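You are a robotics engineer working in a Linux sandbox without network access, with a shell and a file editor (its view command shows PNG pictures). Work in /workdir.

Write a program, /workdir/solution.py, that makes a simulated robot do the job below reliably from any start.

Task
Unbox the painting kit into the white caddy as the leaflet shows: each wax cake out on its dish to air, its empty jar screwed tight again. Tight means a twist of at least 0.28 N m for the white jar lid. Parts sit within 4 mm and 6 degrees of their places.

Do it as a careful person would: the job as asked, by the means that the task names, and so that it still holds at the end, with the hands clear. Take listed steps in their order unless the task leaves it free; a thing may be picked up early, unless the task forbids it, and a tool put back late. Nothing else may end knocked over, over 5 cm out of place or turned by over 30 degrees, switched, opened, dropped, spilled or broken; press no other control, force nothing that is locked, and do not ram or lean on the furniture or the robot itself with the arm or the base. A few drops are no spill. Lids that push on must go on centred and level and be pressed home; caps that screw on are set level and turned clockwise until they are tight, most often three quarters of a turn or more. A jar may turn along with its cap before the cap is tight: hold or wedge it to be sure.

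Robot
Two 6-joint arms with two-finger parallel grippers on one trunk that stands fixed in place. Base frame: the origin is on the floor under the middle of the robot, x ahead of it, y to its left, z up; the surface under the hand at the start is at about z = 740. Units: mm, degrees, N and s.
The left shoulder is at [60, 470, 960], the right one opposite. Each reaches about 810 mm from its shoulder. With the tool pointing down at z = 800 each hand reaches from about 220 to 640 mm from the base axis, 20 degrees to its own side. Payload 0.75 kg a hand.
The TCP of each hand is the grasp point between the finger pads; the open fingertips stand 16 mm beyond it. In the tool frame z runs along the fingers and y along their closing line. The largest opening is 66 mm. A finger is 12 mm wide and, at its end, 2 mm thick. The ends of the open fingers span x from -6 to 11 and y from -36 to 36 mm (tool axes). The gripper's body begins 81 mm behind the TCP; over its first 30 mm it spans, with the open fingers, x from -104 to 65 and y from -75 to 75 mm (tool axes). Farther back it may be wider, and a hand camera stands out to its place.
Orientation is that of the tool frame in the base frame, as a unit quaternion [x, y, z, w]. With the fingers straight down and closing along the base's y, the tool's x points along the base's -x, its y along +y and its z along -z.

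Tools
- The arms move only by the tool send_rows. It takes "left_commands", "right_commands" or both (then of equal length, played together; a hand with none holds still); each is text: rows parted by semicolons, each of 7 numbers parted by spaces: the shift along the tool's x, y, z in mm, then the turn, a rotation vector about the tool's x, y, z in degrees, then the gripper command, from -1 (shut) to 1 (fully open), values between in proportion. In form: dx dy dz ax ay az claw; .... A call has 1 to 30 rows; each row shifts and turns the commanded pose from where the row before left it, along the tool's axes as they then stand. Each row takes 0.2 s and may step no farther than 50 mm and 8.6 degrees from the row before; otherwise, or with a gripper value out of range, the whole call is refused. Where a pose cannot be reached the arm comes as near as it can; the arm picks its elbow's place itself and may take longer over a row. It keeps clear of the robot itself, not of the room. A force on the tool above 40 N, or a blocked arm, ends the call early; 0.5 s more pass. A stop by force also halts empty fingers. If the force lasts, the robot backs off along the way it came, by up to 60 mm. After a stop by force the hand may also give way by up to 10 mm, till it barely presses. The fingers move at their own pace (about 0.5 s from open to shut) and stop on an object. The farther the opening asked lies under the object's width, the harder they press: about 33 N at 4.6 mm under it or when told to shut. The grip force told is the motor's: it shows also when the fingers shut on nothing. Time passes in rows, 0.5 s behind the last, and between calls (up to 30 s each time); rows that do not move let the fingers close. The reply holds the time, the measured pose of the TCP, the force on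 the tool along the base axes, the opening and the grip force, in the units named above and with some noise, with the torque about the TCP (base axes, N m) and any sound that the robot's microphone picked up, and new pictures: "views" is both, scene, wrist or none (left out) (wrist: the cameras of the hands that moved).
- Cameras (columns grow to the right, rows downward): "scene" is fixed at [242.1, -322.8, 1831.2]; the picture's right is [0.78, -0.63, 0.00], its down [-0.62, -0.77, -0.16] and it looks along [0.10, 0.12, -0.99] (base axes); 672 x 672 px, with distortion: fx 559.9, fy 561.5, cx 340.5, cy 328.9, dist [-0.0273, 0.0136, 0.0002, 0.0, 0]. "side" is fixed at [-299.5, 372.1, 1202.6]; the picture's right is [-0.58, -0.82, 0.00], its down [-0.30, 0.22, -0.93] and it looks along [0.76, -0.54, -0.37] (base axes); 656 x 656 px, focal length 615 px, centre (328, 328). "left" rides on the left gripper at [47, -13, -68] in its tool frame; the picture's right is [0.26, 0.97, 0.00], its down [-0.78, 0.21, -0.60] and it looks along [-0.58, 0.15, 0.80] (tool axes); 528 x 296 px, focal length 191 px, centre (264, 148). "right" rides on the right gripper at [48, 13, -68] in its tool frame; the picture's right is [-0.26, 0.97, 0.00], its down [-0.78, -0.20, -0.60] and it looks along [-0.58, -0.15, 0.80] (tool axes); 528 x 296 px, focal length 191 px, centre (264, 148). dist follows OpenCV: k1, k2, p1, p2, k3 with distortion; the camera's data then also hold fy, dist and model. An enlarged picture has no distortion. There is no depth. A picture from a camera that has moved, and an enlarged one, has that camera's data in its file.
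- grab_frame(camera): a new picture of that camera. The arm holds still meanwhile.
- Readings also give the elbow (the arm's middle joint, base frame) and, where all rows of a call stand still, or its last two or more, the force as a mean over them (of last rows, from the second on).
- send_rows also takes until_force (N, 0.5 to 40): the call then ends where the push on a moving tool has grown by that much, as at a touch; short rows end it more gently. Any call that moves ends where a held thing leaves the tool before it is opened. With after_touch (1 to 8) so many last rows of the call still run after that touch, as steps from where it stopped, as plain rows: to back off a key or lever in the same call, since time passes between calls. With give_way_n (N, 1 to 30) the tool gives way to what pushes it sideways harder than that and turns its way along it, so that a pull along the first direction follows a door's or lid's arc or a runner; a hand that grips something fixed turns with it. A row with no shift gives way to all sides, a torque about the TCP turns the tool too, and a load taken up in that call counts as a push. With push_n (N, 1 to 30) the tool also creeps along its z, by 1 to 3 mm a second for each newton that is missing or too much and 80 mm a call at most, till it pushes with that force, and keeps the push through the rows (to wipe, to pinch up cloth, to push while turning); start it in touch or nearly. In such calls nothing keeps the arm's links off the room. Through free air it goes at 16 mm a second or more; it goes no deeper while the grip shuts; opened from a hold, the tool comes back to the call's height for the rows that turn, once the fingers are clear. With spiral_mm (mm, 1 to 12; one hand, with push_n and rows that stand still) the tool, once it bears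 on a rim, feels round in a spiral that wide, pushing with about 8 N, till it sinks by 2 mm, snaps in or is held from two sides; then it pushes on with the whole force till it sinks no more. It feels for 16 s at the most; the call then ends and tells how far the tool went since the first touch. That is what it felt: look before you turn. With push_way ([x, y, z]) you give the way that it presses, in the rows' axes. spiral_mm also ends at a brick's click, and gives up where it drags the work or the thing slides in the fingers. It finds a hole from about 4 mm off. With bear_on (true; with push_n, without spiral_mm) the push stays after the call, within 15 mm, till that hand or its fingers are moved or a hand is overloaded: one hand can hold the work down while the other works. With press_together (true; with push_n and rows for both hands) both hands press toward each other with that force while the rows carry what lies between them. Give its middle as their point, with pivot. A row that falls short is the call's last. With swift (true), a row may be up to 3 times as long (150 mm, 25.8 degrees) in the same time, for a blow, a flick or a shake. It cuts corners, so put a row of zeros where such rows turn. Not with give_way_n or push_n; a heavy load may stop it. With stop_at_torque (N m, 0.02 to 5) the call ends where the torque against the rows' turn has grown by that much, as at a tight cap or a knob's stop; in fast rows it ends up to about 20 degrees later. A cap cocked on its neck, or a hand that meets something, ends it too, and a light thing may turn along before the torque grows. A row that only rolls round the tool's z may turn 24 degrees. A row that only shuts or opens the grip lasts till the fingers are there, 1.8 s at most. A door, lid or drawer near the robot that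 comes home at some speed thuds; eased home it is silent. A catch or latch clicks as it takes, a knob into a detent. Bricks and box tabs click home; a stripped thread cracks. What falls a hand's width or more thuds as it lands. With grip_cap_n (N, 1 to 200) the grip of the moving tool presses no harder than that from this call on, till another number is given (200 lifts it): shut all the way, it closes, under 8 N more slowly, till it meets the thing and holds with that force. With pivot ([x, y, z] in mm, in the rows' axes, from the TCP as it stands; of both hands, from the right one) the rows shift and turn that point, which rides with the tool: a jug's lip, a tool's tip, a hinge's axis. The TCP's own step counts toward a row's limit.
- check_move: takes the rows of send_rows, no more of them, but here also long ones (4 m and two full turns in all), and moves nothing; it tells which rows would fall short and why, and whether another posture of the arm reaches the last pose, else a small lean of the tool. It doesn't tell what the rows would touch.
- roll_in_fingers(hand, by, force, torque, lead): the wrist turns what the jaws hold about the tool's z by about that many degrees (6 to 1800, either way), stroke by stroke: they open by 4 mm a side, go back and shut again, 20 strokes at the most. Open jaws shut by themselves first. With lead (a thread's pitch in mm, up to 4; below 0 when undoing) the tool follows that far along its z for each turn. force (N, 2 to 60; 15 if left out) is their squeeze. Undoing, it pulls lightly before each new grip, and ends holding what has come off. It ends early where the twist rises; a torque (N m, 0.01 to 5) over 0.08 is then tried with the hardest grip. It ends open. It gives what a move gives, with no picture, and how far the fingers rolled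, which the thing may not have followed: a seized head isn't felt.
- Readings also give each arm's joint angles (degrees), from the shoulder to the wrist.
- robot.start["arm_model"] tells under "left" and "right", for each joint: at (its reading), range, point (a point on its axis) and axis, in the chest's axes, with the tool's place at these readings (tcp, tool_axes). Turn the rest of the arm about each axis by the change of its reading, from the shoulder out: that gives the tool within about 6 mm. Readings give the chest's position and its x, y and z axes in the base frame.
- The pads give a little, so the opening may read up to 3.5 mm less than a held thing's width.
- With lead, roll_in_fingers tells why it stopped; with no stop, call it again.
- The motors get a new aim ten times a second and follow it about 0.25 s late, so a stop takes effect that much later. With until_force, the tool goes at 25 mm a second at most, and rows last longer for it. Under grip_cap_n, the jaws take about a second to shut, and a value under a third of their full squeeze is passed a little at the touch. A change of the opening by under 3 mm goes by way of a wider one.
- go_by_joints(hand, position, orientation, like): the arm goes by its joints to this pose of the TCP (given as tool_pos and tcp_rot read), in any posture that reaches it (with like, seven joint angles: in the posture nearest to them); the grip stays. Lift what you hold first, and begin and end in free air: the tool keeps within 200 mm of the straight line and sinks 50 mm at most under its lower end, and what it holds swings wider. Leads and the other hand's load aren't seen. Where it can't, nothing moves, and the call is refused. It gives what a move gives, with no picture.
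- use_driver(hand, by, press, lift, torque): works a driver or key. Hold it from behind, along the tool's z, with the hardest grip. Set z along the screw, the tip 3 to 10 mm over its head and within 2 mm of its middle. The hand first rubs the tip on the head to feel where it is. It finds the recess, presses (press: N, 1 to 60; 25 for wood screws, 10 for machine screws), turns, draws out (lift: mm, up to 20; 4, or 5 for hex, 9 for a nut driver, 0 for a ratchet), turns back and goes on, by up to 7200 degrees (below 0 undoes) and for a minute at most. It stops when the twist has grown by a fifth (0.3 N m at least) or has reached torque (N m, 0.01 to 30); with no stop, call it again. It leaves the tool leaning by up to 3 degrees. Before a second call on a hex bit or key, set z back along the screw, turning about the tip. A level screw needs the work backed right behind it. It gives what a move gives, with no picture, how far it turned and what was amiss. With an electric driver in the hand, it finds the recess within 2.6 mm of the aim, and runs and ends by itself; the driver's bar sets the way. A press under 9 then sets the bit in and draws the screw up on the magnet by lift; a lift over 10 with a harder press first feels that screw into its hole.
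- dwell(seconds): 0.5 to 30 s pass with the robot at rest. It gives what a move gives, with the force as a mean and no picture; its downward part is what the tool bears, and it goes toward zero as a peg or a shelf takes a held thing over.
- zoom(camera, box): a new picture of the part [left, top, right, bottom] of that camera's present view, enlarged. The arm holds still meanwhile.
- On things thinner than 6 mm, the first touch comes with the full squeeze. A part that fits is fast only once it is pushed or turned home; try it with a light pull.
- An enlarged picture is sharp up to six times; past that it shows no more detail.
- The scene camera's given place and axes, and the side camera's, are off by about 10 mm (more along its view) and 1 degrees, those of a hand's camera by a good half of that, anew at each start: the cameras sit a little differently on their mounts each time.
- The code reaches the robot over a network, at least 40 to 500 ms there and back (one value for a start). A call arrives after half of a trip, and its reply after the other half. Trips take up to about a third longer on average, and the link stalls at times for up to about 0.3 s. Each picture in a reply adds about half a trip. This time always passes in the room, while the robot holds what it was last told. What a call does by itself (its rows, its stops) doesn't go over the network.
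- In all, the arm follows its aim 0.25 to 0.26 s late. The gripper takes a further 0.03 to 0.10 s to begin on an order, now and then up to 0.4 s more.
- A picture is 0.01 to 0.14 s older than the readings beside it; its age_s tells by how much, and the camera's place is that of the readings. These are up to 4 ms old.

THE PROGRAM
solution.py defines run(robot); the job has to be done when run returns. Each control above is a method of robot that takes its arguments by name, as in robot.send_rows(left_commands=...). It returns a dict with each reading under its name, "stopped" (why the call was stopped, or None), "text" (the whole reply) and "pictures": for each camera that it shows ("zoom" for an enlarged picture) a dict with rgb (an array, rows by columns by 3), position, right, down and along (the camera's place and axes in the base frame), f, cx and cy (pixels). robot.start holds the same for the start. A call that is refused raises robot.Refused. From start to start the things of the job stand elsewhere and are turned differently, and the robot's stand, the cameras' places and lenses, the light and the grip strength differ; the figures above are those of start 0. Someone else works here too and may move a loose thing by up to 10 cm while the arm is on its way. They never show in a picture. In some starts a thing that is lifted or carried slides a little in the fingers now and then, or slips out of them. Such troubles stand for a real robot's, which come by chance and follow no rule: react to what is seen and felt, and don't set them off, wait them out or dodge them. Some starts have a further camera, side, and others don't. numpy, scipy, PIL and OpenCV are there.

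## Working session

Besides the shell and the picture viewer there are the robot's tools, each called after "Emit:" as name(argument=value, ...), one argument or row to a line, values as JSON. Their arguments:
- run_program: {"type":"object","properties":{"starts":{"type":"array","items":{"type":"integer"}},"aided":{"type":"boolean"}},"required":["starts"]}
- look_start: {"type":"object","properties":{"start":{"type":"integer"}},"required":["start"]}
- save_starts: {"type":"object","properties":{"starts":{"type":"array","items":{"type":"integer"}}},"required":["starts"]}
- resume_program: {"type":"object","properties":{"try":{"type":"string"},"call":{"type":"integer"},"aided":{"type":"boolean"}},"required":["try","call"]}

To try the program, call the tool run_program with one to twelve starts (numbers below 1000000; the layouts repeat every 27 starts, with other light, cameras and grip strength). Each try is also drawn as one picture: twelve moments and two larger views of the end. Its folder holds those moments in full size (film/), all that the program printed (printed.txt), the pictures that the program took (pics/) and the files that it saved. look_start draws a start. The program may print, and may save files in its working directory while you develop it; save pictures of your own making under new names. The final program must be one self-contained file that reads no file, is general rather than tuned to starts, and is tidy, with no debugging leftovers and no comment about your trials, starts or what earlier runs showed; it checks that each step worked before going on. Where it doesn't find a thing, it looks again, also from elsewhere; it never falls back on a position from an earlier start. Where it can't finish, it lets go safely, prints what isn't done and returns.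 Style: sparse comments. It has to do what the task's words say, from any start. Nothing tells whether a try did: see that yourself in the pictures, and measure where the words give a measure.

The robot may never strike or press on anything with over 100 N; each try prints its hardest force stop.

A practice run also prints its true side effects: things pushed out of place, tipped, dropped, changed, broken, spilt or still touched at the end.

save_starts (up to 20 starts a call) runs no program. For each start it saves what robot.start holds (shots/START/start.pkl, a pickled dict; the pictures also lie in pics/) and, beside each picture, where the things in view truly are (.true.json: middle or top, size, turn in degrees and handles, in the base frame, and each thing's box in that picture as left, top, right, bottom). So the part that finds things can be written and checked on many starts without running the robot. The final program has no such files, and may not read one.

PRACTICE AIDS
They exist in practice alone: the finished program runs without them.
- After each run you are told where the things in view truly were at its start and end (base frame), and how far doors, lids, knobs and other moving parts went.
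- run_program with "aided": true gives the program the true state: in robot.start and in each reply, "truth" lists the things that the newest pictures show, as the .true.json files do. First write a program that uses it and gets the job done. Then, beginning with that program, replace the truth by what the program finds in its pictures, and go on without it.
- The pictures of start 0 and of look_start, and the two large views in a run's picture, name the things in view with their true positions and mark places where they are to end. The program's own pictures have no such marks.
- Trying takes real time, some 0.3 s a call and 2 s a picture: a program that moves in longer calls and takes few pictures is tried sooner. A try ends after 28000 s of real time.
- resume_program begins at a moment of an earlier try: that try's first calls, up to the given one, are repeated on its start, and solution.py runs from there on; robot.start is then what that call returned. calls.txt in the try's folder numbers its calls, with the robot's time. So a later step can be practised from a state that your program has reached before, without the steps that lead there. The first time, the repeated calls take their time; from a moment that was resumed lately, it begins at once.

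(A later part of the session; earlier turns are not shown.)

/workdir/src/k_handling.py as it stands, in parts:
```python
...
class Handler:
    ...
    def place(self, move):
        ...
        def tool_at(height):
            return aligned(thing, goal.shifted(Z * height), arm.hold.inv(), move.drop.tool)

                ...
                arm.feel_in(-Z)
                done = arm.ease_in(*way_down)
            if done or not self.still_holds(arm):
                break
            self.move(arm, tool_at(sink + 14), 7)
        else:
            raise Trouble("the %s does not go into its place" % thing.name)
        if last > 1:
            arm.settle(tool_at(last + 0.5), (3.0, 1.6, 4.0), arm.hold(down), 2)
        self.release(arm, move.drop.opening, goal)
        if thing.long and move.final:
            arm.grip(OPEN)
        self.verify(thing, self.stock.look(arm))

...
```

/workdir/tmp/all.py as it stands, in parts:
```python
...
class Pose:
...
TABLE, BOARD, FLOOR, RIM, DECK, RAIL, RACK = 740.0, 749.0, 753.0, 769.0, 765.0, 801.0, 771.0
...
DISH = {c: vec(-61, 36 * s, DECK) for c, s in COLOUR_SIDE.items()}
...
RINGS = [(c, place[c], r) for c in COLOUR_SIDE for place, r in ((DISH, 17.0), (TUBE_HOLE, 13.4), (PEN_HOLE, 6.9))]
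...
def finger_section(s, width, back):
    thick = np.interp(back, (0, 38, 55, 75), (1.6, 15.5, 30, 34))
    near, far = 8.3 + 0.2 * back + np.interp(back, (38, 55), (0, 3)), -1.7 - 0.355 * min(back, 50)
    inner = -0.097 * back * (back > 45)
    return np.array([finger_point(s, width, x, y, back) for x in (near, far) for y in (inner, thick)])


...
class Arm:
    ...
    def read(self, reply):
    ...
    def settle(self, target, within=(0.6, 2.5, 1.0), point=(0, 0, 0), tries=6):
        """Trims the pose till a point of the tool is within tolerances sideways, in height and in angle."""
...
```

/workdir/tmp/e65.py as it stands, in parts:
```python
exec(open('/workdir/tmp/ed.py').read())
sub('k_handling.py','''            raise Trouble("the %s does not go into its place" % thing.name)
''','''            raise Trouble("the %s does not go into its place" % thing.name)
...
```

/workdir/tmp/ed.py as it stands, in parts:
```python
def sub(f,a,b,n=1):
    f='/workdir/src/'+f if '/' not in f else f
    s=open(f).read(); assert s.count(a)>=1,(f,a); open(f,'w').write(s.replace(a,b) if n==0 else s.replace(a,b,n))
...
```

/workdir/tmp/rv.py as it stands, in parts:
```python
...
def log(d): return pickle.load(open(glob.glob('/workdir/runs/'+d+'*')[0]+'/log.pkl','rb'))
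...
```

```bash
cd /workdir; cat > tmp/t75.py <<'EOF'
exec(open('/workdir/tmp/rv.py').read().split("if __name__")[0])
for d,arm,rng in (('037_start180','left',range(39,48)),):
    L=log(d)
    for i in rng:
        e=L[i-1]; P=Pose(*e['pose'][arm]); w=e['r'].get(arm+'_gripper_width',27.7)
        tips=np.vstack([P(finger_section(s,w,0)) for s in (1,-1)])
        print(i,e['c'],P.p,'tip',tips[tips[:,2].argmin()],w,e['r'].get(arm+'_ft_force'),[(t['name'],t['centre']) for t in e['r'].get('truth',[]) if 'caddy' in t['name'] or 'pink wax' in t['name']], e['k'].get(arm+'_commands','')[:200])
print(DECK,DISH,RINGS[:2])
EOF
python3 tmp/t75.py; sed -n '/def finger_section/,/^def finger_edges/p' src/*.py
```

```text
39 grab_frame [-62.93  45.66 787.57] tip [-46.87  43.35 772.26] 27.7 None [('pink wax cake', [408.0, -67.0, 776.0]), ('white desk caddy', [470.0, -105.0, 775.0])] 
40 send_rows [-62.45  44.13 785.01] tip [-46.38  41.81 769.71] 27.7 [-5.6, 6.7, 1.8] [('pink wax cake', [409.0, -68.0, 773.0]), ('white desk caddy', [470.0, -105.0, 775.0])] 0.0164 -0.0714 2.9751 0.0299 0.2203 0.0146 -1.0000
41 send_rows [-60.72  41.73 785.28] tip [-74.91  33.75 770.03] 27.7 [1.9, -1.8, 1.8] [('pink wax cake', [411.0, -71.0, 773.0]), ('white desk caddy', [470.0, -105.0, 775.0])] -0.5410 -0.0399 1.9675 0.0134 0.1114 0.0293 -1.0000
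42 send_rows [-63.74  44.04 783.61] tip [-47.71  41.6  768.29] 27.7 [-4.8, 5.8, 1.2] [('pink wax cake', [407.0, -68.0, 771.0]), ('white desk caddy', [470.0, -105.0, 775.0])] -1.6160 0.9611 -0.5678 -0.3171 -0.6288 0.0256 -1.0000
43 send_rows [-63.14  43.95 783.1 ] tip [-47.07  41.5  767.83] 27.7 [-1.6, 3.1, 1.0] [('pink wax cake', [408.0, -68.0, 771.0]), ('white desk caddy', [470.0, -105.0, 775.0])] 0.3964 -1.1227 0.3774 0.3083 0.1353 -0.0681 -1.0000
44 send_rows [-62.04  43.88 780.69] tip [-76.32  36.14 765.41] 27.7 [-3.1, 5.3, 1.3] [('pink wax cake', [409.0, -68.0, 768.0]), ('white desk caddy', [470.0, -105.0, 775.0])] -0.3821 -0.5555 1.5183 0.1612 0.0941 -0.0960 -1.0000
45 send_rows [-59.05  45.65 781.2 ] tip [-79.7   36.7  765.91] 40.7 [0.5, 0.3, 0.4] [('pink wax cake', [406.0, -68.0, 766.0]), ('white desk caddy', [467.0, -105.0, 775.0])] 0.0000 0.0000 0.0000 0.0000 0.0000 0.0000 0.2424
46 send_rows [-59.94  46.3  808.48] tip [-37.48  45.23 793.15] 40.7 [1.1, -1.1, -3.4] [('pink wax cake', [406.0, -68.0, 766.0]), ('white desk caddy', [467.0, -105.0, 775.0])] 11.3311 -4.9687 -19.1656 0.7340 1.1166 0.2349 0.2424;2.2302 -0.0625 -4.8487 0.0011 -0.0031 -0.2013 0.2424;3.6969 -0.4105 -6.3908 0.0625 0.1319 0.0231 0.2424;2.6882 -0.0694 -5.8293 0.0014 -0.0037 -0.00
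47 grab_frame [-59.94  46.3  808.48] tip [-43.88  44.07 793.17] 27.7 None [('pink wax cake', [406.0, -68.0, 766.0]), ('white desk caddy', [467.0, -105.0, 775.0])] 
765.0 {'pink': array([-61.,  36., 765.]), 'blue': array([-61., -36., 765.])} [('pink', array([-61.,  36., 765.]), 17.0), ('pink', array([ 65., 105., 801.]), 13.4)]
def finger_section(s, width, back):
    thick = np.interp(back, (0, 38, 55, 75), (1.6, 15.5, 30, 34))
    near, far = 8.3 + 0.2 * back + np.interp(back, (38, 55), (0, 3)), -1.7 - 0.355 * min(back, 50)
    inner = -0.097 * back * (back > 45)
    return np.array([finger_point(s, width, x, y, back) for x in (near, far) for y in (inner, thick)])


def finger_mask(view, tool, width, grow=3):
    mask = np.zeros(view.img.shape[:2], np.uint8)
    for s in (1, -1):
        for a, b in ((0, 38), (38, 55), (55, 68)):
            uv = view.project(tool(np.vstack([finger_section(s, width, a), finger_section(s, width, b)])))
            cv2.fillConvexPoly(mask, cv2.convexHull(np.clip(uv, -3000, 3000).round().astype(np.int32)), 1)
    return cv2.dilate(mask, np.ones((2 * grow + 1,) * 2, np.uint8)).astype(np.float32)


# ---------------------------------------------------------------- one arm: where it truly is, and how to move it

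BASE, OFFSET, GIVE, STRETCH, PAD, MOUNT, LOCAL = (slice(a, b) for a, b in zip((0, 6, 12, 18, 20, 23, 29), (6, 12, 18, 20, 23, 29, 35)))
LOCAL_SPREAD = vec(0.7, 0.7, 0.7, 0.2, 0.2, 0.3)
MODEL_SPREAD = np.r_[14, 14, 3, 0.3, 0.3, 1.2, 1, 1, 1, 3, 2, 2, 0.01, 0.15, 0.3, 0.6, 0.8, 0.01, 0.7, 0.7, 0.6, 0.6, 0.6,
                     7, 7, 7, 0.6, 0.6, 0.6, LOCAL_SPREAD]
OPEN = 66.0
LEARNING = vec(0.5, 0.5, 0.3, 0.4, 0.3, 0.4)
LEAST_MOVE = vec(0.03, 0.12, 0.1, 0.08, 0.06, 0.15)
REVERSAL = vec(1.5, 3.5, 2.5)
TOUCH, BLOCKED = 3.5, 22.0


class Arm:
    """The readings come from the motors; a Kalman filter fed by the hand's camera turns them into true poses."""

    def __init__(self, rig, name):
        self.rig, self.name, self.side = rig, name, SIDE[name]
        self.x, self.P = np.zeros(len(MODEL_SPREAD)), np.diag(MODEL_SPREAD ** 2)
        self.q, self.opening, self.cap = None, OPEN, None
        self.read(rig.robot.start)
        self.aim, self.way = self.q.copy(), np.zeros(6)
        self.lead = np.array([[-0.17, -1.8, -0.5, -0.15, -0.3, -0.15], [0.17, -0.4, -0.1, 0.15, 0.0, 0.15]])
        self.mount = self.told.inv() * View(rig.robot.start["pictures"][name]).told
        self.known, self.adrift, self.gain = False, True, 1.0
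        self.load, self.hold, self.held_width, self.origin = None, None, 0.0, None

    def read(self, reply):
        key = self.name + "_"
        if key + "tool_pos" not in reply:
            return
        self.told = Pose(reply[key + "tool_pos"], Rotation.from_quat(reply[key + "tcp_rot"]).as_matrix())
        self.width, self.force = reply[key + "gripper_width"], np.array(reply[key + "ft_force"])
        self.torque = np.array(reply[key + "ft_torque"])
        q = np.delete(np.array(reply[key + "joint angles"], float), 2)
        J = jacobian(self.side, q)
        q = q + np.linalg.solve(J.T @ J + 0.5 * np.eye(6), J.T @ self.told.minus(chain(self.side, q)[0]))
        if self.q is not None:
            keep = np.exp(-norm(J @ (q - self.q) * vec(1, 1, 1, 3, 3, 3)) / 150 - 0.002)
            self.x[LOCAL] *= keep
            self.P[LOCAL] *= keep
            self.P[:, LOCAL] *= keep
            self.P[LOCAL, LOCAL] += np.diag(LOCAL_SPREAD ** 2) * (1 - keep ** 2)
        self.q = q

    def true_pose(self, q, x=None):
        x = self.x if x is None else x
        tool = chain(self.side, q + x[OFFSET] + x[GIVE] * gravity_torques(self.side, q), x[STRETCH])[0] * Pose(x[PAD])
        pivot = Pose(shoulder(self.side))
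        return (self.rig.from_base * pivot.nudged(x[BASE]) * pivot.inv() * tool).nudged(x[LOCAL])

    def camera_pose(self, x=None):
        x = self.x if x is None else x
        return self.true_pose(self.q, x) * self.mount.nudged(x[MOUNT])

    @property
    def pose(self):
        return self.true_pose(self.q)

    def joints_for(self, pose, near=None, exact=True):
        """Joint readings at which the tool truly has this pose, or None."""
        pivot = Pose(shoulder(self.side))
        to_arm = (self.rig.from_base * pivot.nudged(self.x[BASE]) * pivot.inv()).inv()
        q = inverse(self.side, to_arm * pose * Pose(-self.x[PAD]), None if near is None else near + self.x[OFFSET])
        if q is None:
            return None
        q = q - self.x[OFFSET]
        for _ in range(2 * exact):
            J = jacobian(self.side, q + self.x[OFFSET])
            miss = pose.minus(self.true_pose(q))
            q = q + np.linalg.solve(J.T @ J + 0.002 * np.eye(6), J.T @ np.r_[to_arm.R @ miss[:3], to_arm.R @ miss[3:]])
        return q

    # -- seeing

    def picture(self, box=None):
        if box is None:
            pic = self.rig.call("grab_frame", camera=self.name)["pictures"][self.name]
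        else:
            pic = self.rig.call("zoom", camera=self.name, box=[int(round(b)) for b in box])["pictures"]["zoom"]
        return self.place_view(View(pic, self.gain))

    def place_view(self, view):
        view.pose, view.tool, view.shade, view.caddy = self.camera_pose(), self.pose, 1.0, self.rig.site.poses["caddy"]
        view.hidden = finger_mask(view, view.tool, self.width)
        return view

    def camera_slopes(self):
        now = self.camera_pose()
        return np.stack([self.camera_pose(self.x + 0.01 * d).minus(now) / 0.01 for d in np.eye(len(self.x))], 1)

    def absorb(self, H, change, cov):
        """Updates the filter, given the change and the remaining covariance of the quantity H x."""
        before = H @ self.P @ H.T
        gain = self.P @ H.T @ np.linalg.inv(before)
        self.x = self.x + gain @ change
        self.P = self.P - gain @ (before - cov) @ gain.T
        return gain

    def fix(self, view):
        """Corrects the hand's pose by the fixed things in a fresh view; tells whether that worked."""
        H = self.camera_slopes()
        spread = H @ self.P @ H.T
        site, fit = self.rig.site, None
        if self.known:
            doubt = np.sqrt(np.trace(spread[3:, 3:])) / 57 + np.sqrt(np.trace(spread[:3, :3])) / 120
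            first = float(np.clip(1.5 * doubt * view.f, 3, 12))
            fit = site.fit_camera(view, spread, (first, 0.6 * first + 0.8, 2.5, 2))
        if fit is None or fit.share < 0.55:
            wide = site.search_camera(view, spread + np.diag(vec(3, 3, 3, 1, 1, 1) ** 2), 3.0 if self.known else 10.0)
            if wide and wide.share > 0.6 and wide.count > 150:
                fit = site.fit_camera(view, spread, (2.5, 2), wide.x)
        good = fit is not None and fit.share >= 0.55 and fit.count >= (25 if self.known else 150)
        if good:
            seen = view.pose.nudged(fit.x)
            gain = self.absorb(H, fit.x, fit.cov)
            self.x = self.x + gain @ seen.minus(self.camera_pose())
            self.known = True
        self.place_view(view)
        return good

    def look(self, box=None):
        view = self.picture(box)
        view.fixed = self.fix(view)
        return view

    def learn_mount(self, views):
        """Finds the camera's place on the hand from the fingertips; views are (view, opening)."""
        mount = self.mount
        grid = np.arange(-19.5, 19.6, 1.5)
        shifts = np.stack(np.meshgrid(grid, grid, grid), -1).reshape(-1, 3)
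        score = np.zeros(len(shifts))
        for view, width in views:
            view.hidden[:] = 0
            e = finger_edges(width, np.zeros(3), 12)[::3]
            light = cv2.GaussianBlur(np.clip(view.img.mean(2), 45, 110), (0, 0), 2)
            n, uv = image_normals(view, e, mount)[2], view.project(e.p[None] - shifts[:, None], mount)
            score += (view.sample(uv + 5 * n, light) - view.sample(uv - 5 * n, light)).sum(1)
        x = np.r_[shifts[score.argmax()], 0, 0, 0]
        spread = self.P[MOUNT, MOUNT]
        for length, reaches in ((12, (12, 8, 6, 4)), (26, (6, 4, 3, 2, 2))):
            edges = [finger_edges(width, mount.p + x[:3], length) for _, width in views]
            fit = fit_edges(lambda x: [(v, e, mount.nudged(x), True) for (v, _), e in zip(views, edges)], x, spread, reaches,
                            self.x[MOUNT], noise=2.0)
            x = fit.x
        if fit.share > 0.55:
            self.absorb(np.eye(len(self.x))[MOUNT], x - self.x[MOUNT], fit.cov)
        return fit.share > 0.55

    # -- moving

    def rows(self, aims):
        """Rows that take the commanded pose through these joint angles."""
        rows, before = [], chain(self.side, self.aim)[0]
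        for aim in aims:
            after = chain(self.side, aim)[0]
            step = before.inv() * after
            rows.append(" ".join("%.4f" % v for v in (*step.p, *rotvec(step.R), self.opening / 33 - 1)))
            before, self.aim = after, aim
        return {self.name + "_commands": ";".join(rows)}

    def leads(self, q):
        """How far a command must run ahead of each joint to turn it backward or forward."""
        return self.lead * vec(1, max(gravity_torques(self.side, q)[1], 2.0) / 7.5, 1, 1, 1, 1)

    def aims_along(self, path):
        """Commands for a path of joint angles, and the way that each joint turns last."""
        aims, before, lead, way = [], self.q, self.aim - self.q, np.zeros(6)
        for q in path:
            moves = np.abs(q - before) > 0.9 * LEAST_MOVE
            way = np.where(moves, np.sign(q - before), way)
            low, high = self.leads(q)
            lead = np.where(way > 0, high, np.where(way < 0, low, np.clip(lead, 0.8 * low + 0.2 * high, 0.2 * low + 0.8 * high)))
            aim, last = np.clip(q + lead, Q_LOW + 0.5, Q_HIGH - 0.5), aims[-1] if aims else self.aim
            step = chain(self.side, aim)[0].minus(chain(self.side, last)[0])
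            count = int(max(norm(step[:3]) / 46, norm(step[3:]) / 8.0)) + 1
            aims += [last + (aim - last) * (k + 1) / count for k in range(count)]
            before = np.where(moves, q, before)
        return aims, way

    def learn_leads(self, goal, way):
        for j in np.flatnonzero(way):
            self.lead[int(way[j] > 0), j] += LEARNING[j] * np.clip(goal[j] - self.q[j], -0.8, 0.8)
        self.lead = np.clip(self.lead, -3.5, 1.5)
        middle = self.lead.mean(0)
        self.lead = np.array([np.minimum(self.lead[0], middle), np.maximum(self.lead[1], middle)])

    def jump(self, q):
        """Goes to joint angles in one call, if the robot finds a way; unlike rows, this sets the wrist's branch."""
        aim, self.way = np.clip(q + self.leads(q).mean(0), Q_LOW + 0.5, Q_HIGH - 0.5), np.zeros(6)
        pose = chain(self.side, aim)[0]
        try:
            reply = self.rig.call("go_by_joints", hand=self.name, position=pose.p.tolist(), like=np.insert(aim, 2, 0).tolist(),
                                  orientation=Rotation.from_matrix(pose.R).as_quat().tolist())
        except self.rig.robot.Refused:
            return False
        self.aim = self.q.copy() if reply["stopped"] else aim
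        return not reply["stopped"]

    def cross(self, q):
        """Goes to joint angles that lie beyond a straight wrist, where rows must not roll it."""
        return self.jump(q) or self.follow([np.where((0, 0, 0, 1, 0, 1), self.q, q), q])

    def anchor(self):
        """Sets the commanded pose to where the arm stands, after the robot has changed it by itself."""
        self.adrift = not self.jump(self.q)
        if self.adrift:
            self.aim = self.q.copy()

    def follow(self, path, free=True, **options):
        return self.rig.follow({self: path}, free, **options)

    def line(self, target, step=12.0, turn=4.0, start=None):
        """Joint angles along a straight line to a true pose."""
        q = self.q if start is None else start
        start = self.true_pose(q)
        gap = target.minus(start)
        path = []
        for share in eased(max(norm(gap[:3]) / step, norm(gap[3:]) / turn)):
            q = self.joints_for(start.toward(target, share), q)
            if q is None or (q < Q_LOW).any() or (q > Q_HIGH).any():
                raise Trouble("the %s arm cannot reach that far" % self.name)
            path.append(q)
        return path

    def move(self, target, step=12.0, **options):
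        return self.follow(self.line(target, step), **options)

    def slopes(self, point):
        now = self.pose * Pose(point)
        return np.stack([(self.true_pose(self.q + 0.01 * d) * Pose(point)).minus(now) / 0.01 for d in np.eye(6)], 1)

    def creep(self, point, step, spread):
        """One short row that nudges a point of the tool; the big joints are reversed only where that is worth their play."""
        weights = 1 / np.repeat(spread, (2, 1, 3))
        A, b = np.vstack([self.slopes(point) * weights[:, None], 0.3 * np.eye(6)]), np.r_[step * weights, np.zeros(6)]
        options = []
        for way in itertools.product((1, -1, 0), repeat=3):
            way = np.array(way)
            if (way != 0)[self.way[:3] != 0].all():
                fit = lsq_linear(A, b, (np.r_[np.where(way < 0, -9, -1e-6), -9, -9, -9], np.r_[np.where(way > 0, 9, 1e-6), 9, 9, 9]), "bvls")
< truncated lines 268-1821 >
...t 34.5 < turner.width < 40.5 or not self.hands.still_holds(self.holder):
            raise Trouble("the second hand missed the jar")

    def twist(self):
        """The torque between the hands, as the mean of what both arms read."""
        return (self.holder.torque - self.turner.torque) @ self.turner.told.R[:, 2] / 2

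    def roll(self, by, step, pitch=0.0, start=None):
        """Turns the hand about the jar's axis."""
        turner, path, start = self.turner, [self.turner.q], start or self.turner.pose
        for turn in np.linspace(0, by, int(abs(by) / step) + 2)[1:]:
            path.append(turner.joints_for(along_thread(start, turn, pitch), path[-1]))
        turner.follow(path[1:], False)

    def screw_on(self, start):
        """Turns the glass on in short steps, till it binds or the wrist is at its end."""
        for turn in range(0, int(self.room(1)), 6):
            if self.twist() > 0.22:
                return
            self.roll(6, 7, PITCH, along_thread(start, turn, PITCH))

    def room(self, way):
        """How many degrees the turning hand can still roll this way."""
        return 162 + way * self.turner.side * self.turner.q[5]

    def regrip(self, way):
        """Lets go of the glass, rolls back behind it as far as the wrist goes, and takes hold again."""
        turner = self.turner
        turner.grip(56)
        self.hands.move(turner, turner.pose * Pose(-Z * 28))
        self.hands.check_hold(self.holder, 0.4)
        self.roll(-way * self.room(-way), 7.5, start=self.glass(28))
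        self.take_glass()

    def strain(self):
        """Twists in small steps; tells whether the twist reached its mark before the glass had turned much."""
        turner, first, readings = self.turner, self.turner.q[5], [0.0]
        while abs(turner.q[5] - first) < 14 and len(readings) < 30:
            step = 0.0 if readings[-1] > TIGHT else float(np.clip(8 * (TIGHT - readings[-1]), 0.7, 2.0))
            self.rig.send(turner.rows([turner.aim - np.eye(6)[5] * turner.side * step]))
            readings.append(self.twist())
            if min(readings[-2:]) > TIGHT - 0.04 and np.mean(readings[-2:]) > TIGHT:
                return turner.width > 34.5
        return False

    def tighten(self):
        for _ in range(9):
            if self.room(1) < 30:
                self.regrip(1)
            else:
                self.take_glass()
            if self.strain():
                return
            self.screw_on(self.turner.pose)
            self.turner.grip(48)
        raise Trouble("the lid does not get tight")

    def gap(self):
        """How far the glass has been drawn from the lid."""
        return -((self.holder.pose * self.holder.hold).inv() * self.turner.pose)(AXIS_POINT)[2]

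    def comes_off(self):
        """Pulls lightly at the glass; if the thread holds, the hand goes back."""
        turner, before, pose = self.turner, self.gap(), self.turner.pose
        turner.move(pose * Pose(-Z * 12), 3, free=False)
        if self.gap() > before + 3:
            return True
        turner.move(pose, 3, free=False)
        return False

    def unscrew(self):
        """Takes the glass off the lid; gives the turning hand's pose, seen from the other, at which the thread begins."""
        turner = self.turner
        self.roll(self.room(1), 7.5)
        self.take_glass()
        for _ in range(5):
            gap = self.gap()
            self.roll(-20, 2.0)
            self.roll(-self.room(-1), 7, PITCH)
            if turner.width < 34.5:
                break
            seat = self.holder.pose.inv() * turner.pose * Pose(Z * (self.gap() - gap - 0.8))
            if self.comes_off():
                return seat
            self.regrip(-1)
        raise Trouble("the jar does not open")

    def pouring(self, spot, turn, spin, obstacles):
        """The cost and the joint angles of tipping the glass over a spot, as low as the hand allows."""
        turner, path, heights = self.turner, [self.turner.q], []
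        shape = np.vstack([hand_shape(turner.side, 38)[0][::4], ON_GLASS.inv()(cylinder(20, -15, 13).skin(10))])
        way = about_z(heading(spot - self.rig.from_base(shoulder(turner.side))) + turn)
        for pitch in np.linspace(80, 145, 12):
            R = way @ about_y(pitch) @ about_z(spin)
            tool = Pose(spot - R @ MOUTH_POINT, R)
            points = tool(shape)
            height = spot[2] + 9 - points[:, 2].min()
            while obstacles.distance(points + Z * height).min() < 8:
                height += 5
            q = turner.joints_for(tool.shifted(Z * height), path[-1] * (1, 1, 1, 1, 1, bool(heights)), False)
            if not self.fits(turner, q):
                return NEVER, None
            path.append(q)
            heights.append(height)
        if min(turner.true_pose(q).R[2, 2] for q in np.linspace(*path[:2], 9)) < 0.12:
            return NEVER, None
        return np.mean(heights[4:]) / 6 + np.mean([wrist_strain(q) for q in path]), path[1:]

    def way_to_pour(self):
        planner, cake = self.stock.planner, self.stock.things[0]
        obstacles = planner.obstacles(self.jar)
        spots = planner.free_spots(cake, obstacles, 0, True, 22)
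        ways = [self.pouring(s.p - Z * cake.half, turn, spin, obstacles.near(s.p, 300))
                for s in spots for turn in (-50, -25, 25, 50) for spin in (0, 90, -90)]
        cost, path = min(ways, key=lambda w: w[0], default=(NEVER, None))
        if cost == NEVER:
            raise Trouble("there is no room to empty the jar")
        return path

    def pour(self, path):
        self.hands.travel(self.turner, path[0])
        self.turner.follow([q for a, b in zip(path, path[1:]) for q in np.linspace(a, b, 3)[1:]] + path[-1:] * 5, False)

    def empty(self, cake):
        """Opens the jar, tips the cake out at a free spot, and sets the glass back on its lid."""
        hands, holder, turner = self.hands, self.holder, self.turner
        path = self.way_to_pour()
        seat = self.unscrew()
        q_lid, q_glass, axis, self.jar.pose = holder.q, turner.q, turner.pose.R[:, 2], None
        with hands.regardless():
            hands.move(turner, turner.pose.shifted(-35 * axis), 6)
            hands.move(holder, holder.pose.shifted(60 * axis))
            hands.travel(holder, parked(holder))
            for _ in range(2):
                if cake.pose is None:
                    self.pour(path)
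                    hands.rise(turner, 70)
                    hands.travel(turner, parked(turner))
                    self.stock.survey()
        for lean in (0, 0), (0, 0), (0, 3), (0, -3), (3, 0), (-3, 0), (0, 0):
            with hands.regardless():
                return self.close(seat * Pose(MOUTH_POINT).nudged(vec(0, 0, 0, *lean, 0)) * Pose(-MOUTH_POINT), q_lid, q_glass)
        self.abandon()

    def engage(self, seat):
        """Guides the glass into its lid, feeling round on the rim with a light push; tells whether it reached the thread."""
        holder, turner, offsets = self.holder, self.turner, iter(FEELING)
        at_rest, offset, felt, inside = [holder.force], np.zeros(3), False, 0
        for _ in range(70):
            miss, axis = turner.miss(holder.pose * seat * Pose(offset), MOUTH_POINT), turner.pose.R[:, 2]
            left = miss[:3] @ axis
            at_rest += [holder.force] * int(left > 8)
            push, off = (holder.force - np.mean(at_rest, 0)) @ axis, miss[:3] - left * axis
            inside = (inside + 1) * (left < 3.5)
            if left < 0.7 or inside > 4:
                return True
            advance = min(left + 0.5, 2.0) if inside or left > 8 else float(np.clip(0.45 * (2.2 - push), -0.8, 1.0))
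            turner.creep(MOUTH_POINT, np.r_[(0.3 if inside else 0.8) * off + advance * axis, 0.4 * miss[3:]], (0.45, 0.45, 0.6))
            felt = felt or (left < 8 and push > 1.5)
            if felt and not inside:
                offset = next(offsets, None)
                if offset is None:
                    break
        return False

    def close(self, seat, q_lid, q_glass):
        """Sets the glass on its lid, and turns it till the thread holds."""
        hands, holder, turner = self.hands, self.holder, self.turner
        if norm(holder.q - q_lid) > 10:
            hands.travel(holder, q_lid)
        if norm(turner.q[:5] - q_glass[:5]) > 15:
            hands.travel(turner, turner.joints_for(holder.pose * seat * Pose(-Z * 70), q_glass))
        hands.move(turner, holder.pose * seat * Pose(-Z * 18), 6)
        if not self.engage(seat):
            raise Trouble("the glass does not go into its lid")
        left = (turner.pose.inv() * holder.pose * seat).p[2]
        self.screw_on(turner.pose * Pose(Z * (left + 2.5)))
        if self.room(1) > 30 or self.comes_off():
            self.roll(-self.room(-1) - 8, 7, PITCH)
            raise Trouble("the lid's thread did not catch squarely")

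    def abandon(self):
        """Lays the glass down, and leaves the other hand to do the same with the lid."""
        hands, holder, turner = self.hands, self.holder, self.turner
        holder.hold = holder.hold * Pose(Z * 19)
        hands.move(turner, turner.pose * Pose(-Z * 35), 6)
        hands.travel(holder, parked(holder))
        self.pour(self.way_to_pour())
        turner.grip(56)
        raise Defeat("the jar cannot be closed again")

    def withdraw(self):
        turner = self.turner
        if norm(turner.q - parked(turner)) > 10:
            turner.grip(56)
            self.hands.move(turner, turner.pose * Pose(-Z * 75))
            self.hands.travel(turner, parked(turner))


def along_thread(tool, turn, pitch):
    return tool * ON_GLASS.inv() * Pose(Z * pitch * turn / 360, about_z(turn)) * ON_GLASS


def wrist_strain(q):
    return norm(q[3:] / (60, 70, 110)) ** 2


# ---------------------------------------------------------------- the job

class Job:
    def __init__(self, robot):
        self.rig = Rig(robot)
        self.stock = Inventory(self.rig)
        self.hands, self.sought = Handler(self.rig, self.stock), set()

    def begin(self):
        arms = self.rig.arms.values()
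        for arm in arms:
            arm.anchor()
        if not any(self.rig.follow({arm: joint_line(arm, parked(arm)) for arm in arms}) for _ in range(2)):
            raise Trouble("the arms could not clear the view")
        if not any(self.stock.overhead.locate() for _ in range(3)):
            raise Trouble("the caddy is not to be seen")
        self.stock.survey()
        self.rig.from_base = self.stock.overhead.base_frame()

    def survey(self):
        self.hands.park()
        for thing in self.stock.survey():
            with self.hands.regardless():
                self.hands.verify(thing)

    def attempt(self, step, *arguments):
        """Runs a step; if it fails, frees the hands and looks at everything afresh."""
        try:
            step(*arguments)
            return True
        except Replan as trouble:
            self.hands.report(trouble)
            return True
        except (Trouble, self.rig.robot.Refused) as trouble:
            self.hands.report(trouble)
            self.hands.back_off()
            self.survey()
            return False

    def advance(self, thing):
        move = self.stock.planner.next_transfer(thing)
        if move is None:
            self.hands.inspect(thing)
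            move = self.stock.planner.next_transfer(thing)
        if move is not None:
            self.hands.transfer(move)
        elif isinstance(thing, Cake):
            self.hands.nudge(thing)
        else:
            raise Trouble("there is no way to take the %s to its place" % thing.name)

    def set_aside(self, thing):
        move = self.stock.planner.aside(thing, thing.pose.p) or self.stock.planner.next_transfer(thing)
        if move is None:
            raise Trouble("there is no way to lift the %s" % thing.name)
        self.hands.transfer(move)

    def uncover(self, cake):
        """Looks for a cake under the trays that lean and in the jars."""
        trays, jars = ([t for t in self.stock.things if isinstance(t, kind)] for kind in (Tray, Jar))
        for cover in trays + jars:
            if cake.pose is None and cover in trays and cover.pose is not None and not cover.placed:
                self.attempt(self.hands.inspect, cover)
            for _ in range(3):
                suspect = not cover.level if cover in trays else not cover.tight
                if cake.pose is None and cover.pose is not None and suspect and self.attempt(self.set_aside, cover):
                    self.survey()

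    def find(self, thing):
        """Looks for a missing part from above, then where it would not show from there, then all over from close by."""
        self.sought.add(thing)
        self.survey()
        if isinstance(thing, Cake):
            self.uncover(thing)
        elif thing.pose is None and thing.long:
            thing.pose, thing.level = thing.goals(self.rig.site)[0], True
            self.attempt(self.hands.verify, thing)
        if thing.pose is None:
            self.attempt(self.hands.sweep, thing)

    def put_away(self, thing):
        failures = 0
        for _ in range(12):
            for other in self.stock.things:
                if other.pose is None and other not in self.sought and other is not thing and not isinstance(other, Cake):
                    self.find(other)
            if thing.pose is None:
                self.find(thing)
            if thing.placed or thing.pose is None or failures > 3:
                return
            failures += not self.attempt(self.advance, thing)

    def run(self):
        """Goes by the leaflet's order and checks each of its steps from above; a second pass takes up what is left."""
        self.begin()
        things = self.stock.things
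        for _ in range(2):
            rounds = dict.fromkeys(things, 2)
            while any(rounds[t] and not t.placed for t in things):
                thing = next(t for t in things if rounds[t] and not t.placed)
                rounds[thing] -= 1
                self.put_away(thing)
                if not any(rounds[t] and not t.placed for t in things if type(t) is type(thing)):
                    self.survey()

    def let_go(self):
        for step in (self.hands.back_off, self.hands.park):
            try:
                step()
            except (Trouble, self.rig.robot.Refused) as trouble:
                print("Could not clear the hand:", trouble)


def run(robot):
    job = Job(robot)
    try:
        job.run()
    except (Trouble, Defeat, robot.Refused) as trouble:
        print("Giving up:", trouble)
    finally:
        job.let_go()
    left = [thing.name for thing in job.stock.things if not thing.placed]
    print("Not done: " + ", ".join(left) if left else "All parts are in the caddy, and both lids are tight.")
```

```bash
cd /workdir; cat > tmp/e1.py <<'EOF'
exec(open('/workdir/tmp/ed.py').read())
sub('k_handling.py','''arm.settle(tool_at(last + 0.5), (3.0, 1.6, 4.0), arm.hold(down), 2)''','''arm.settle(tool_at(last + 1.0), (3.0, 1.2, 4.0), arm.hold(down), 3)''')
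EOF
python3 tmp/e1.py; cat tmp/o74a.txt | tail -n +21; ./build.sh src/z_main.py exp/dbg.py exp/full.py; python3 -c "import solution"; cp -r src tmp/src_038
```

```text
032_start61 L7 21s pink wax cake MISSING; blue tube q0.71 d[0. 2. 5.] tilt 100/90
```

Emit:
run_program(
  starts=[169,170,172,174,177,178,190,198],
  aided=true,
)

```text
start 169: the program ran to its end; ended at 846 s after 487 calls; force stops 0; side effects: none; picture: runs/038_start169/film.png
truly, at the start (base frame, mm): wax jar middle [348.0, 364.0, 754.0], turned 162.0 degrees; pink wax cake middle [365.0, 275.0, 758.0], turned -90.0 degrees; lilac sorting tray middle [450.0, 227.0, 761.0], turned -90.0 degrees; pink placing pen middle [427.0, -283.0, 778.0], turned 90.0 degrees; pink drill tube middle [600.0, -406.0, 776.0], turned 84.0 degrees; wax jar middle [332.0, 236.0, 767.0], turned 141.0 degrees; blue wax cake middle [365.0, 179.0, 758.0], turned -90.0 degrees; lilac sorting tray middle [531.0, 282.0, 761.0], turned 73.0 degrees; blue placing pen middle [427.0, -393.0, 778.0], turned 90.0 degrees; blue drill tube middle [405.0, -496.0, 752.0], turned 178.0 degrees; guarded tweezers middle [427.0, -337.0, 774.0], turned 90.0 degrees; white jar lid middle [348.0, 364.0, 765.0], turned 162.0 degrees; white jar lid middle [332.0, 236.0, 778.0], turned 141.0 degrees; purple kit carton middle [445.0, 227.0, 759.0], turned -90.0 degrees; unboxing project board middle [445.0, -55.0, 744.0], turned -90.0 degrees; white desk caddy middle [470.0, -55.0, 775.0], turned -90.0 degrees
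truly, at the end (base frame, mm): wax jar middle [409.0, 51.0, 771.0], turned 58.0 degrees; pink wax cake middle [408.0, -19.0, 766.0], turned 132.0 degrees; lilac sorting tray middle [470.0, 7.0, 768.0], turned 90.0 degrees; pink placing pen middle [535.0, -3.0, 817.0], turned -117.0 degrees; pink drill tube middle [535.0, 50.0, 803.0], turned 178.0 degrees; wax jar middle [409.0, -159.0, 771.0], turned 46.0 degrees; blue wax cake middle [409.0, -91.0, 766.0], turned 43.0 degrees; lilac sorting tray middle [469.0, -116.0, 768.0], turned -90.0 degrees; blue placing pen middle [535.0, -107.0, 817.0], turned -118.0 degrees; blue drill tube middle [534.0, -161.0, 803.0], turned -100.0 degrees; guarded tweezers middle [535.0, -55.0, 817.0], turned -90.0 degrees; white jar lid middle [409.0, 51.0, 782.0], turned 58.0 degrees; white jar lid middle [409.0, -159.0, 782.0], turned 46.0 degrees
All parts are in the caddy, and both lids are tight.

start 170: the program ran to its end; ended at 686 s after 424 calls; force stops 0; side effects: none; picture: runs/038_start170/film.png
truly, at the start (base frame, mm): wax jar middle [574.0, 258.0, 754.0], turned -106.0 degrees; pink wax cake middle [315.0, 275.0, 758.0], turned -90.0 degrees; lilac sorting tray middle [377.0, 210.0, 761.0], turned 58.0 degrees; pink placing pen middle [377.0, -283.0, 778.0], turned 90.0 degrees; pink drill tube middle [569.0, -10.0, 767.0], turned -37.0 degrees; wax jar middle [351.0, 364.0, 758.0], turned 10.0 degrees; blue wax cake middle [315.0, 179.0, 758.0], turned -90.0 degrees; lilac sorting tray middle [480.0, 227.0, 761.0], turned -90.0 degrees; blue placing pen middle [377.0, -393.0, 778.0], turned 90.0 degrees; blue drill tube middle [417.0, -487.0, 767.0], turned 46.0 degrees;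 guarded tweezers middle [377.0, -337.0, 774.0], turned 90.0 degrees; white jar lid middle [574.0, 258.0, 765.0], turned -106.0 degrees; white jar lid middle [351.0, 367.0, 769.0], turned 10.0 degrees; purple kit carton middle [395.0, 227.0, 759.0], turned -90.0 degrees; white desk caddy middle [420.0, -55.0, 775.0], turned -90.0 degrees; unboxing project board middle [395.0, -55.0, 744.0], turned -90.0 degrees
truly, at the end (base frame, mm): wax jar middle [360.0, 50.0, 771.0], turned -140.0 degrees; pink wax cake middle [360.0, -19.0, 766.0], turned -176.0 degrees; lilac sorting tray middle [418.0, 8.0, 768.0], turned -90.0 degrees; pink placing pen middle [485.0, -3.0, 817.0], turned -111.0 degrees; pink drill tube middle [486.0, 50.0, 803.0], turned 7.0 degrees; wax jar middle [359.0, -159.0, 771.0], turned -159.0 degrees; blue wax cake middle [359.0, -93.0, 766.0], turned 37.0 degrees; lilac sorting tray middle [419.0, -117.0, 768.0], turned 90.0 degrees; blue placing pen middle [485.0, -107.0, 817.0], turned -128.0 degrees; blue drill tube middle [485.0, -161.0, 803.0], turned -27.0 degrees; guarded tweezers middle [485.0, -55.0, 817.0], turned -91.0 degrees; white jar lid middle [360.0, 50.0, 782.0], turned -140.0 degrees; white jar lid middle [359.0, -159.0, 782.0], turned -159.0 degrees; purple kit carton middle [395.0, 227.0, 759.0], turned -90.0 degrees; upturned carton top middle [395.0, -340.0, 763.0], turned -90.0 degrees; unboxing project board middle [395.0, -55.0, 744.0], turned -90.0 degrees
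All parts are in the caddy, and both lids are tight.

start 172: the program ran to its end; ended at 710 s after 428 calls; force stops 0; side effects: none; picture: runs/038_start172/film.png
truly, at the start (base frame, mm): wax jar middle [357.0, 358.0, 759.0], turned 31.0 degrees; pink wax cake middle [315.0, 275.0, 758.0], turned -90.0 degrees; lilac sorting tray middle [458.0, 222.0, 761.0], turned -56.0 degrees; pink placing pen middle [377.0, -282.0, 778.0], turned 90.0 degrees; pink drill tube middle [583.0, -421.0, 767.0], turned -59.0 degrees; blue wax cake middle [315.0, 179.0, 758.0], turned -90.0 degrees; lilac sorting tray middle [574.0, 231.0, 754.0], turned 108.0 degrees; blue placing pen middle [377.0, -392.0, 778.0], turned 90.0 degrees; blue drill tube middle [290.0, -420.0, 780.0], turned -85.0 degrees; guarded tweezers middle [377.0, -337.0, 774.0], turned 90.0 degrees; white jar lid middle [357.0, 362.0, 770.0], turned 31.0 degrees; white jar lid middle [273.0, -66.0, 774.0], turned 29.0 degrees; white desk caddy middle [420.0, -55.0, 775.0], turned -90.0 degrees; upturned carton top middle [395.0, -337.0, 763.0], turned -90.0 degrees; unboxing project board middle [395.0, -55.0, 744.0], turned -90.0 degrees; purple kit carton middle [395.0, 227.0, 759.0], turned -90.0 degrees
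truly, at the end (base frame, mm): wax jar middle [360.0, 51.0, 771.0], turned -7.0 degrees; pink wax cake middle [360.0, -19.0, 766.0], turned 136.0 degrees; lilac sorting tray middle [418.0, -117.0, 768.0], turned 90.0 degrees; pink placing pen middle [485.0, -3.0, 817.0], turned -115.0 degrees; pink drill tube middle [485.0, 51.0, 803.0], turned -40.0 degrees; wax jar middle [360.0, -160.0, 771.0], turned -151.0 degrees; blue wax cake middle [360.0, -91.0, 766.0], turned 129.0 degrees; lilac sorting tray middle [420.0, 6.0, 768.0], turned 90.0 degrees; blue placing pen middle [485.0, -107.0, 817.0], turned -134.0 degrees; blue drill tube middle [485.0, -160.0, 803.0], turned 46.0 degrees; guarded tweezers middle [485.0, -55.0, 817.0], turned -90.0 degrees; white jar lid middle [360.0, 51.0, 782.0], turned -7.0 degrees; white jar lid middle [360.0, -160.0, 782.0], turned -151.0 degrees; purple kit carton middle [395.0, 227.0, 759.0], turned -90.0 degrees; upturned carton top middle [395.0, -338.0, 763.0], turned -90.0 degrees; unboxing project board middle [395.0, -55.0, 744.0], turned -90.0 degrees
All parts are in the caddy, and both lids are tight.

start 174: the program ran to its end; ended at 771 s after 509 calls; force stops 0; side effects: none; picture: runs/038_start174/film.png
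truly, at the start (base frame, mm): wax jar middle [667.0, 142.0, 760.0], turned 176.0 degrees; pink wax cake middle [414.0, 227.0, 758.0], turned -86.0 degrees; lilac sorting tray middle [500.0, 177.0, 761.0], turned -90.0 degrees; pink placing pen middle [477.0, -333.0, 778.0], turned 90.0 degrees; pink drill tube middle [390.0, -201.0, 776.0], turned 119.0 degrees; wax jar middle [419.0, 189.0, 773.0], turned -176.0 degrees; blue wax cake middle [415.0, 129.0, 758.0], turned -90.0 degrees; lilac sorting tray middle [580.0, 177.0, 761.0], turned -90.0 degrees; blue placing pen middle [477.0, -443.0, 778.0], turned 90.0 degrees; blue drill tube middle [388.0, -397.0, 780.0], turned -176.0 degrees; guarded tweezers middle [477.0, -387.0, 774.0], turned 90.0 degrees; white jar lid middle [671.0, 142.0, 770.0], turned 176.0 degrees; white jar lid middle [422.0, 178.0, 775.0], turned -176.0 degrees; upturned carton top middle [495.0, -387.0, 763.0], turned -90.0 degrees; unboxing project board middle [495.0, -105.0, 744.0], turned -90.0 degrees; white desk caddy middle [520.0, -105.0, 775.0], turned -90.0 degrees
truly, at the end (base frame, mm): wax jar middle [458.0, 1.0, 771.0], turned -163.0 degrees; pink wax cake middle [459.0, -70.0, 766.0], turned -53.0 degrees; lilac sorting tray middle [518.0, -43.0, 768.0], turned 90.0 degrees; pink placing pen middle [585.0, -54.0, 817.0], turned -122.0 degrees; pink drill tube middle [584.0, -1.0, 803.0], turned -139.0 degrees; wax jar middle [458.0, -211.0, 771.0], turned -121.0 degrees; blue wax cake middle [459.0, -141.0, 766.0], turned 21.0 degrees; lilac sorting tray middle [519.0, -166.0, 768.0], turned -90.0 degrees; blue placing pen middle [584.0, -158.0, 817.0], turned -106.0 degrees; blue drill tube middle [585.0,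 -210.0, 803.0], turned 25.0 degrees; guarded tweezers middle [584.0, -106.0, 817.0], turned -90.0 degrees; white jar lid middle [458.0, 1.0, 782.0], turned -163.0 degrees; white jar lid middle [458.0, -211.0, 782.0], turned -121.0 degrees
All parts are in the caddy, and both lids are tight.

start 177: the program ran to its end; ended at 815 s after 460 calls; force stops 0; side effects: none; picture: runs/038_start177/film.png
truly, at the start (base frame, mm): wax jar middle [308.0, 243.0, 767.0], turned -23.0 degrees; pink wax cake middle [316.0, 278.0, 758.0], turned -92.0 degrees; lilac sorting tray middle [400.0, 227.0, 761.0], turned -90.0 degrees; pink placing pen middle [377.0, -283.0, 778.0], turned 90.0 degrees; pink drill tube middle [570.0, -333.0, 767.0], turned -175.0 degrees; wax jar middle [565.0, 1.0, 760.0], turned -139.0 degrees; blue wax cake middle [315.0, 179.0, 758.0], turned -90.0 degrees; lilac sorting tray middle [491.0, 238.0, 761.0], turned 77.0 degrees; blue placing pen middle [377.0, -393.0, 778.0], turned 90.0 degrees; blue drill tube middle [592.0, -248.0, 752.0], turned 91.0 degrees; guarded tweezers middle [377.0, -337.0, 774.0], turned 90.0 degrees; white jar lid middle [308.0, 243.0, 778.0], turned -23.0 degrees; white jar lid middle [570.0, 1.0, 770.0], turned -139.0 degrees; white desk caddy middle [420.0, -55.0, 775.0], turned -90.0 degrees; unboxing project board middle [395.0, -55.0, 744.0], turned -90.0 degrees; purple kit carton middle [395.0, 227.0, 759.0], turned -90.0 degrees
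truly, at the end (base frame, mm): wax jar middle [359.0, 50.0, 771.0], turned -91.0 degrees; pink wax cake middle [359.0, -19.0, 766.0], turned -11.0 degrees; lilac sorting tray middle [420.0, -117.0, 768.0], turned 90.0 degrees; pink placing pen middle [486.0, -3.0, 817.0], turned -111.0 degrees; pink drill tube middle [484.0, 50.0, 803.0], turned 104.0 degrees; wax jar middle [359.0, -159.0, 771.0], turned -162.0 degrees; blue wax cake middle [358.0, -90.0, 766.0], turned 163.0 degrees; lilac sorting tray middle [419.0, 8.0, 768.0], turned 90.0 degrees; blue placing pen middle [485.0, -107.0, 817.0], turned -128.0 degrees; blue drill tube middle [484.0, -160.0, 803.0], turned -167.0 degrees; guarded tweezers middle [486.0, -55.0, 817.0], turned -91.0 degrees; white jar lid middle [359.0, 50.0, 782.0], turned -91.0 degrees; white jar lid middle [359.0, -159.0, 782.0], turned -162.0 degrees; purple kit carton middle [395.0, 227.0, 759.0], turned -90.0 degrees; upturned carton top middle [395.0, -337.0, 763.0], turned -90.0 degrees; unboxing project board middle [395.0, -55.0, 744.0], turned -90.0 degrees
All parts are in the caddy, and both lids are tight.

start 178: the program ran to its end; ended at 665 s after 438 calls; force stops 0; side effects: none; picture: runs/038_start178/film.png
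truly, at the start (base frame, mm): wax jar middle [323.0, 369.0, 754.0], turned 159.0 degrees; pink wax cake middle [315.0, 275.0, 758.0], turned -90.0 degrees; lilac sorting tray middle [390.0, 192.0, 761.0], turned 103.0 degrees; pink placing pen middle [377.0, -283.0, 778.0], turned 90.0 degrees; pink drill tube middle [280.0, -292.0, 780.0], turned 60.0 degrees; wax jar middle [469.0, 269.0, 767.0], turned 115.0 degrees; blue wax cake middle [315.0, 179.0, 758.0], turned -90.0 degrees; lilac sorting tray middle [570.0, 251.0, 754.0], turned -77.0 degrees; blue placing pen middle [377.0, -393.0, 778.0], turned 90.0 degrees; blue drill tube middle [580.0, -288.0, 760.0], turned 97.0 degrees; guarded tweezers middle [377.0, -337.0, 774.0], turned 90.0 degrees; white jar lid middle [323.0, 369.0, 765.0], turned 158.0 degrees; white jar lid middle [469.0, 269.0, 778.0], turned 115.0 degrees; purple kit carton middle [395.0, 227.0, 759.0], turned -90.0 degrees; white desk caddy middle [420.0, -55.0, 775.0], turned -90.0 degrees; unboxing project board middle [395.0, -55.0, 744.0], turned -90.0 degrees
truly, at the end (base frame, mm): wax jar middle [358.0, -160.0, 771.0], turned 13.0 degrees; pink wax cake middle [360.0, -21.0, 766.0], turned 82.0 degrees; lilac sorting tray middle [418.0, 8.0, 768.0], turned -90.0 degrees; pink placing pen middle [485.0, -3.0, 817.0], turned -107.0 degrees; pink drill tube middle [485.0, 49.0, 803.0], turned -69.0 degrees; wax jar middle [359.0, 50.0, 771.0], turned 66.0 degrees; blue wax cake middle [359.0, -92.0, 766.0], turned 152.0 degrees; lilac sorting tray middle [419.0, -117.0, 768.0], turned -90.0 degrees; blue placing pen middle [485.0, -107.0, 817.0], turned -150.0 degrees; blue drill tube middle [484.0, -160.0, 803.0], turned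 73.0 degrees; guarded tweezers middle [485.0, -54.0, 817.0], turned -90.0 degrees; white jar lid middle [358.0, -160.0, 782.0], turned 13.0 degrees; white jar lid middle [359.0, 50.0, 782.0], turned 66.0 degrees; purple kit carton middle [394.0, 227.0, 759.0], turned -90.0 degrees; upturned carton top middle [395.0, -338.0, 763.0], turned -90.0 degrees; unboxing project board middle [395.0, -55.0, 744.0], turned -90.0 degrees
All parts are in the caddy, and both lids are tight.

start 190: the program ran to its end; ended at 744 s after 444 calls; force stops 0; side effects: none; picture: runs/038_start190/film.png
truly, at the start (base frame, mm): wax jar middle [289.0, 363.0, 758.0], turned 166.0 degrees; pink wax cake middle [315.0, 275.0, 758.0], turned -90.0 degrees; lilac sorting tray middle [400.0, 227.0, 761.0], turned -90.0 degrees; pink placing pen middle [377.0, -283.0, 778.0], turned 90.0 degrees; pink drill tube middle [261.0, -146.0, 776.0], turned -9.0 degrees; wax jar middle [320.0, 230.0, 767.0], turned 66.0 degrees; blue wax cake middle [315.0, 179.0, 758.0], turned -90.0 degrees; lilac sorting tray middle [480.0, 227.0, 761.0], turned -90.0 degrees; blue placing pen middle [377.0, -393.0, 778.0], turned 90.0 degrees; blue drill tube middle [552.0, -431.0, 776.0], turned -156.0 degrees; guarded tweezers middle [377.0, -337.0, 774.0], turned 90.0 degrees; white jar lid middle [289.0, 366.0, 769.0], turned 166.0 degrees; white jar lid middle [320.0, 230.0, 778.0], turned 66.0 degrees; purple kit carton middle [395.0, 227.0, 759.0], turned -90.0 degrees; white desk caddy middle [420.0, -55.0, 775.0], turned -90.0 degrees; unboxing project board middle [395.0, -55.0, 744.0], turned -90.0 degrees
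truly, at the end (base frame, mm): wax jar middle [358.0, -160.0, 771.0], turned 22.0 degrees; pink wax cake middle [360.0, -19.0, 766.0], turned 145.0 degrees; lilac sorting tray middle [420.0, 6.0, 768.0], turned 90.0 degrees; pink placing pen middle [485.0, -3.0, 817.0], turned -103.0 degrees; pink drill tube middle [485.0, 50.0, 803.0], turned 101.0 degrees; wax jar middle [359.0, 50.0, 771.0], turned -62.0 degrees; blue wax cake middle [359.0, -91.0, 766.0], turned 124.0 degrees; lilac sorting tray middle [418.0, -118.0, 768.0], turned 90.0 degrees; blue placing pen middle [485.0, -107.0, 817.0], turned -142.0 degrees; blue drill tube middle [485.0, -160.0, 803.0], turned 55.0 degrees; guarded tweezers middle [485.0, -55.0, 817.0], turned -90.0 degrees; white jar lid middle [358.0, -160.0, 782.0], turned 22.0 degrees; white jar lid middle [359.0, 50.0, 782.0], turned -62.0 degrees; purple kit carton middle [395.0, 227.0, 759.0], turned -90.0 degrees; upturned carton top middle [395.0, -338.0, 763.0], turned -90.0 degrees; unboxing project board middle [395.0, -55.0, 744.0], turned -90.0 degrees
All parts are in the caddy, and both lids are tight.

start 198: the program ran to its end; ended at 875 s after 463 calls; force stops 0; side effects: none; picture: runs/038_start198/film.png
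truly, at the start (base frame, mm): wax jar middle [335.0, 183.0, 773.0], turned -135.0 degrees; pink wax cake middle [317.0, 274.0, 758.0], turned -90.0 degrees; lilac sorting tray middle [369.0, 275.0, 761.0], turned -77.0 degrees; pink placing pen middle [377.0, -283.0, 778.0], turned 90.0 degrees; pink drill tube middle [585.0, -315.0, 767.0], turned 41.0 degrees; wax jar middle [575.0, 247.0, 758.0], turned -71.0 degrees; blue wax cake middle [307.0, 181.0, 758.0], turned -91.0 degrees; lilac sorting tray middle [480.0, 227.0, 761.0], turned -90.0 degrees; blue placing pen middle [377.0, -393.0, 778.0], turned 90.0 degrees; blue drill tube middle [569.0, -429.0, 767.0], turned 149.0 degrees; guarded tweezers middle [377.0, -337.0, 774.0], turned 90.0 degrees; white jar lid middle [346.0, 180.0, 775.0], turned -135.0 degrees; white jar lid middle [578.0, 247.0, 769.0], turned -71.0 degrees; white desk caddy middle [420.0, -55.0, 775.0], turned -90.0 degrees; purple kit carton middle [395.0, 227.0, 759.0], turned -90.0 degrees; unboxing project board middle [395.0, -55.0, 744.0], turned -90.0 degrees
truly, at the end (base frame, mm): wax jar middle [358.0, -160.0, 771.0], turned 132.0 degrees; pink wax cake middle [359.0, -21.0, 766.0], turned -6.0 degrees; lilac sorting tray middle [419.0, -118.0, 768.0], turned -91.0 degrees; pink placing pen middle [484.0, -3.0, 817.0], turned -112.0 degrees; pink drill tube middle [484.0, 49.0, 803.0], turned -19.0 degrees; wax jar middle [359.0, 50.0, 771.0], turned -161.0 degrees; blue wax cake middle [358.0, -92.0, 766.0], turned 125.0 degrees; lilac sorting tray middle [419.0, 7.0, 768.0], turned -90.0 degrees; blue placing pen middle [485.0, -108.0, 817.0], turned -129.0 degrees; blue drill tube middle [484.0, -161.0, 803.0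], turned 62.0 degrees; guarded tweezers middle [485.0, -56.0, 817.0], turned -90.0 degrees; white jar lid middle [358.0, -160.0, 782.0], turned 132.0 degrees; white jar lid middle [359.0, 50.0, 782.0], turned -161.0 degrees; purple kit carton middle [395.0, 226.0, 759.0], turned -90.0 degrees; upturned carton top middle [394.0, -338.0, 763.0], turned -90.0 degrees; unboxing project board middle [395.0, -55.0, 744.0], turned -90.0 degrees
All parts are in the caddy, and both lids are tight.
```

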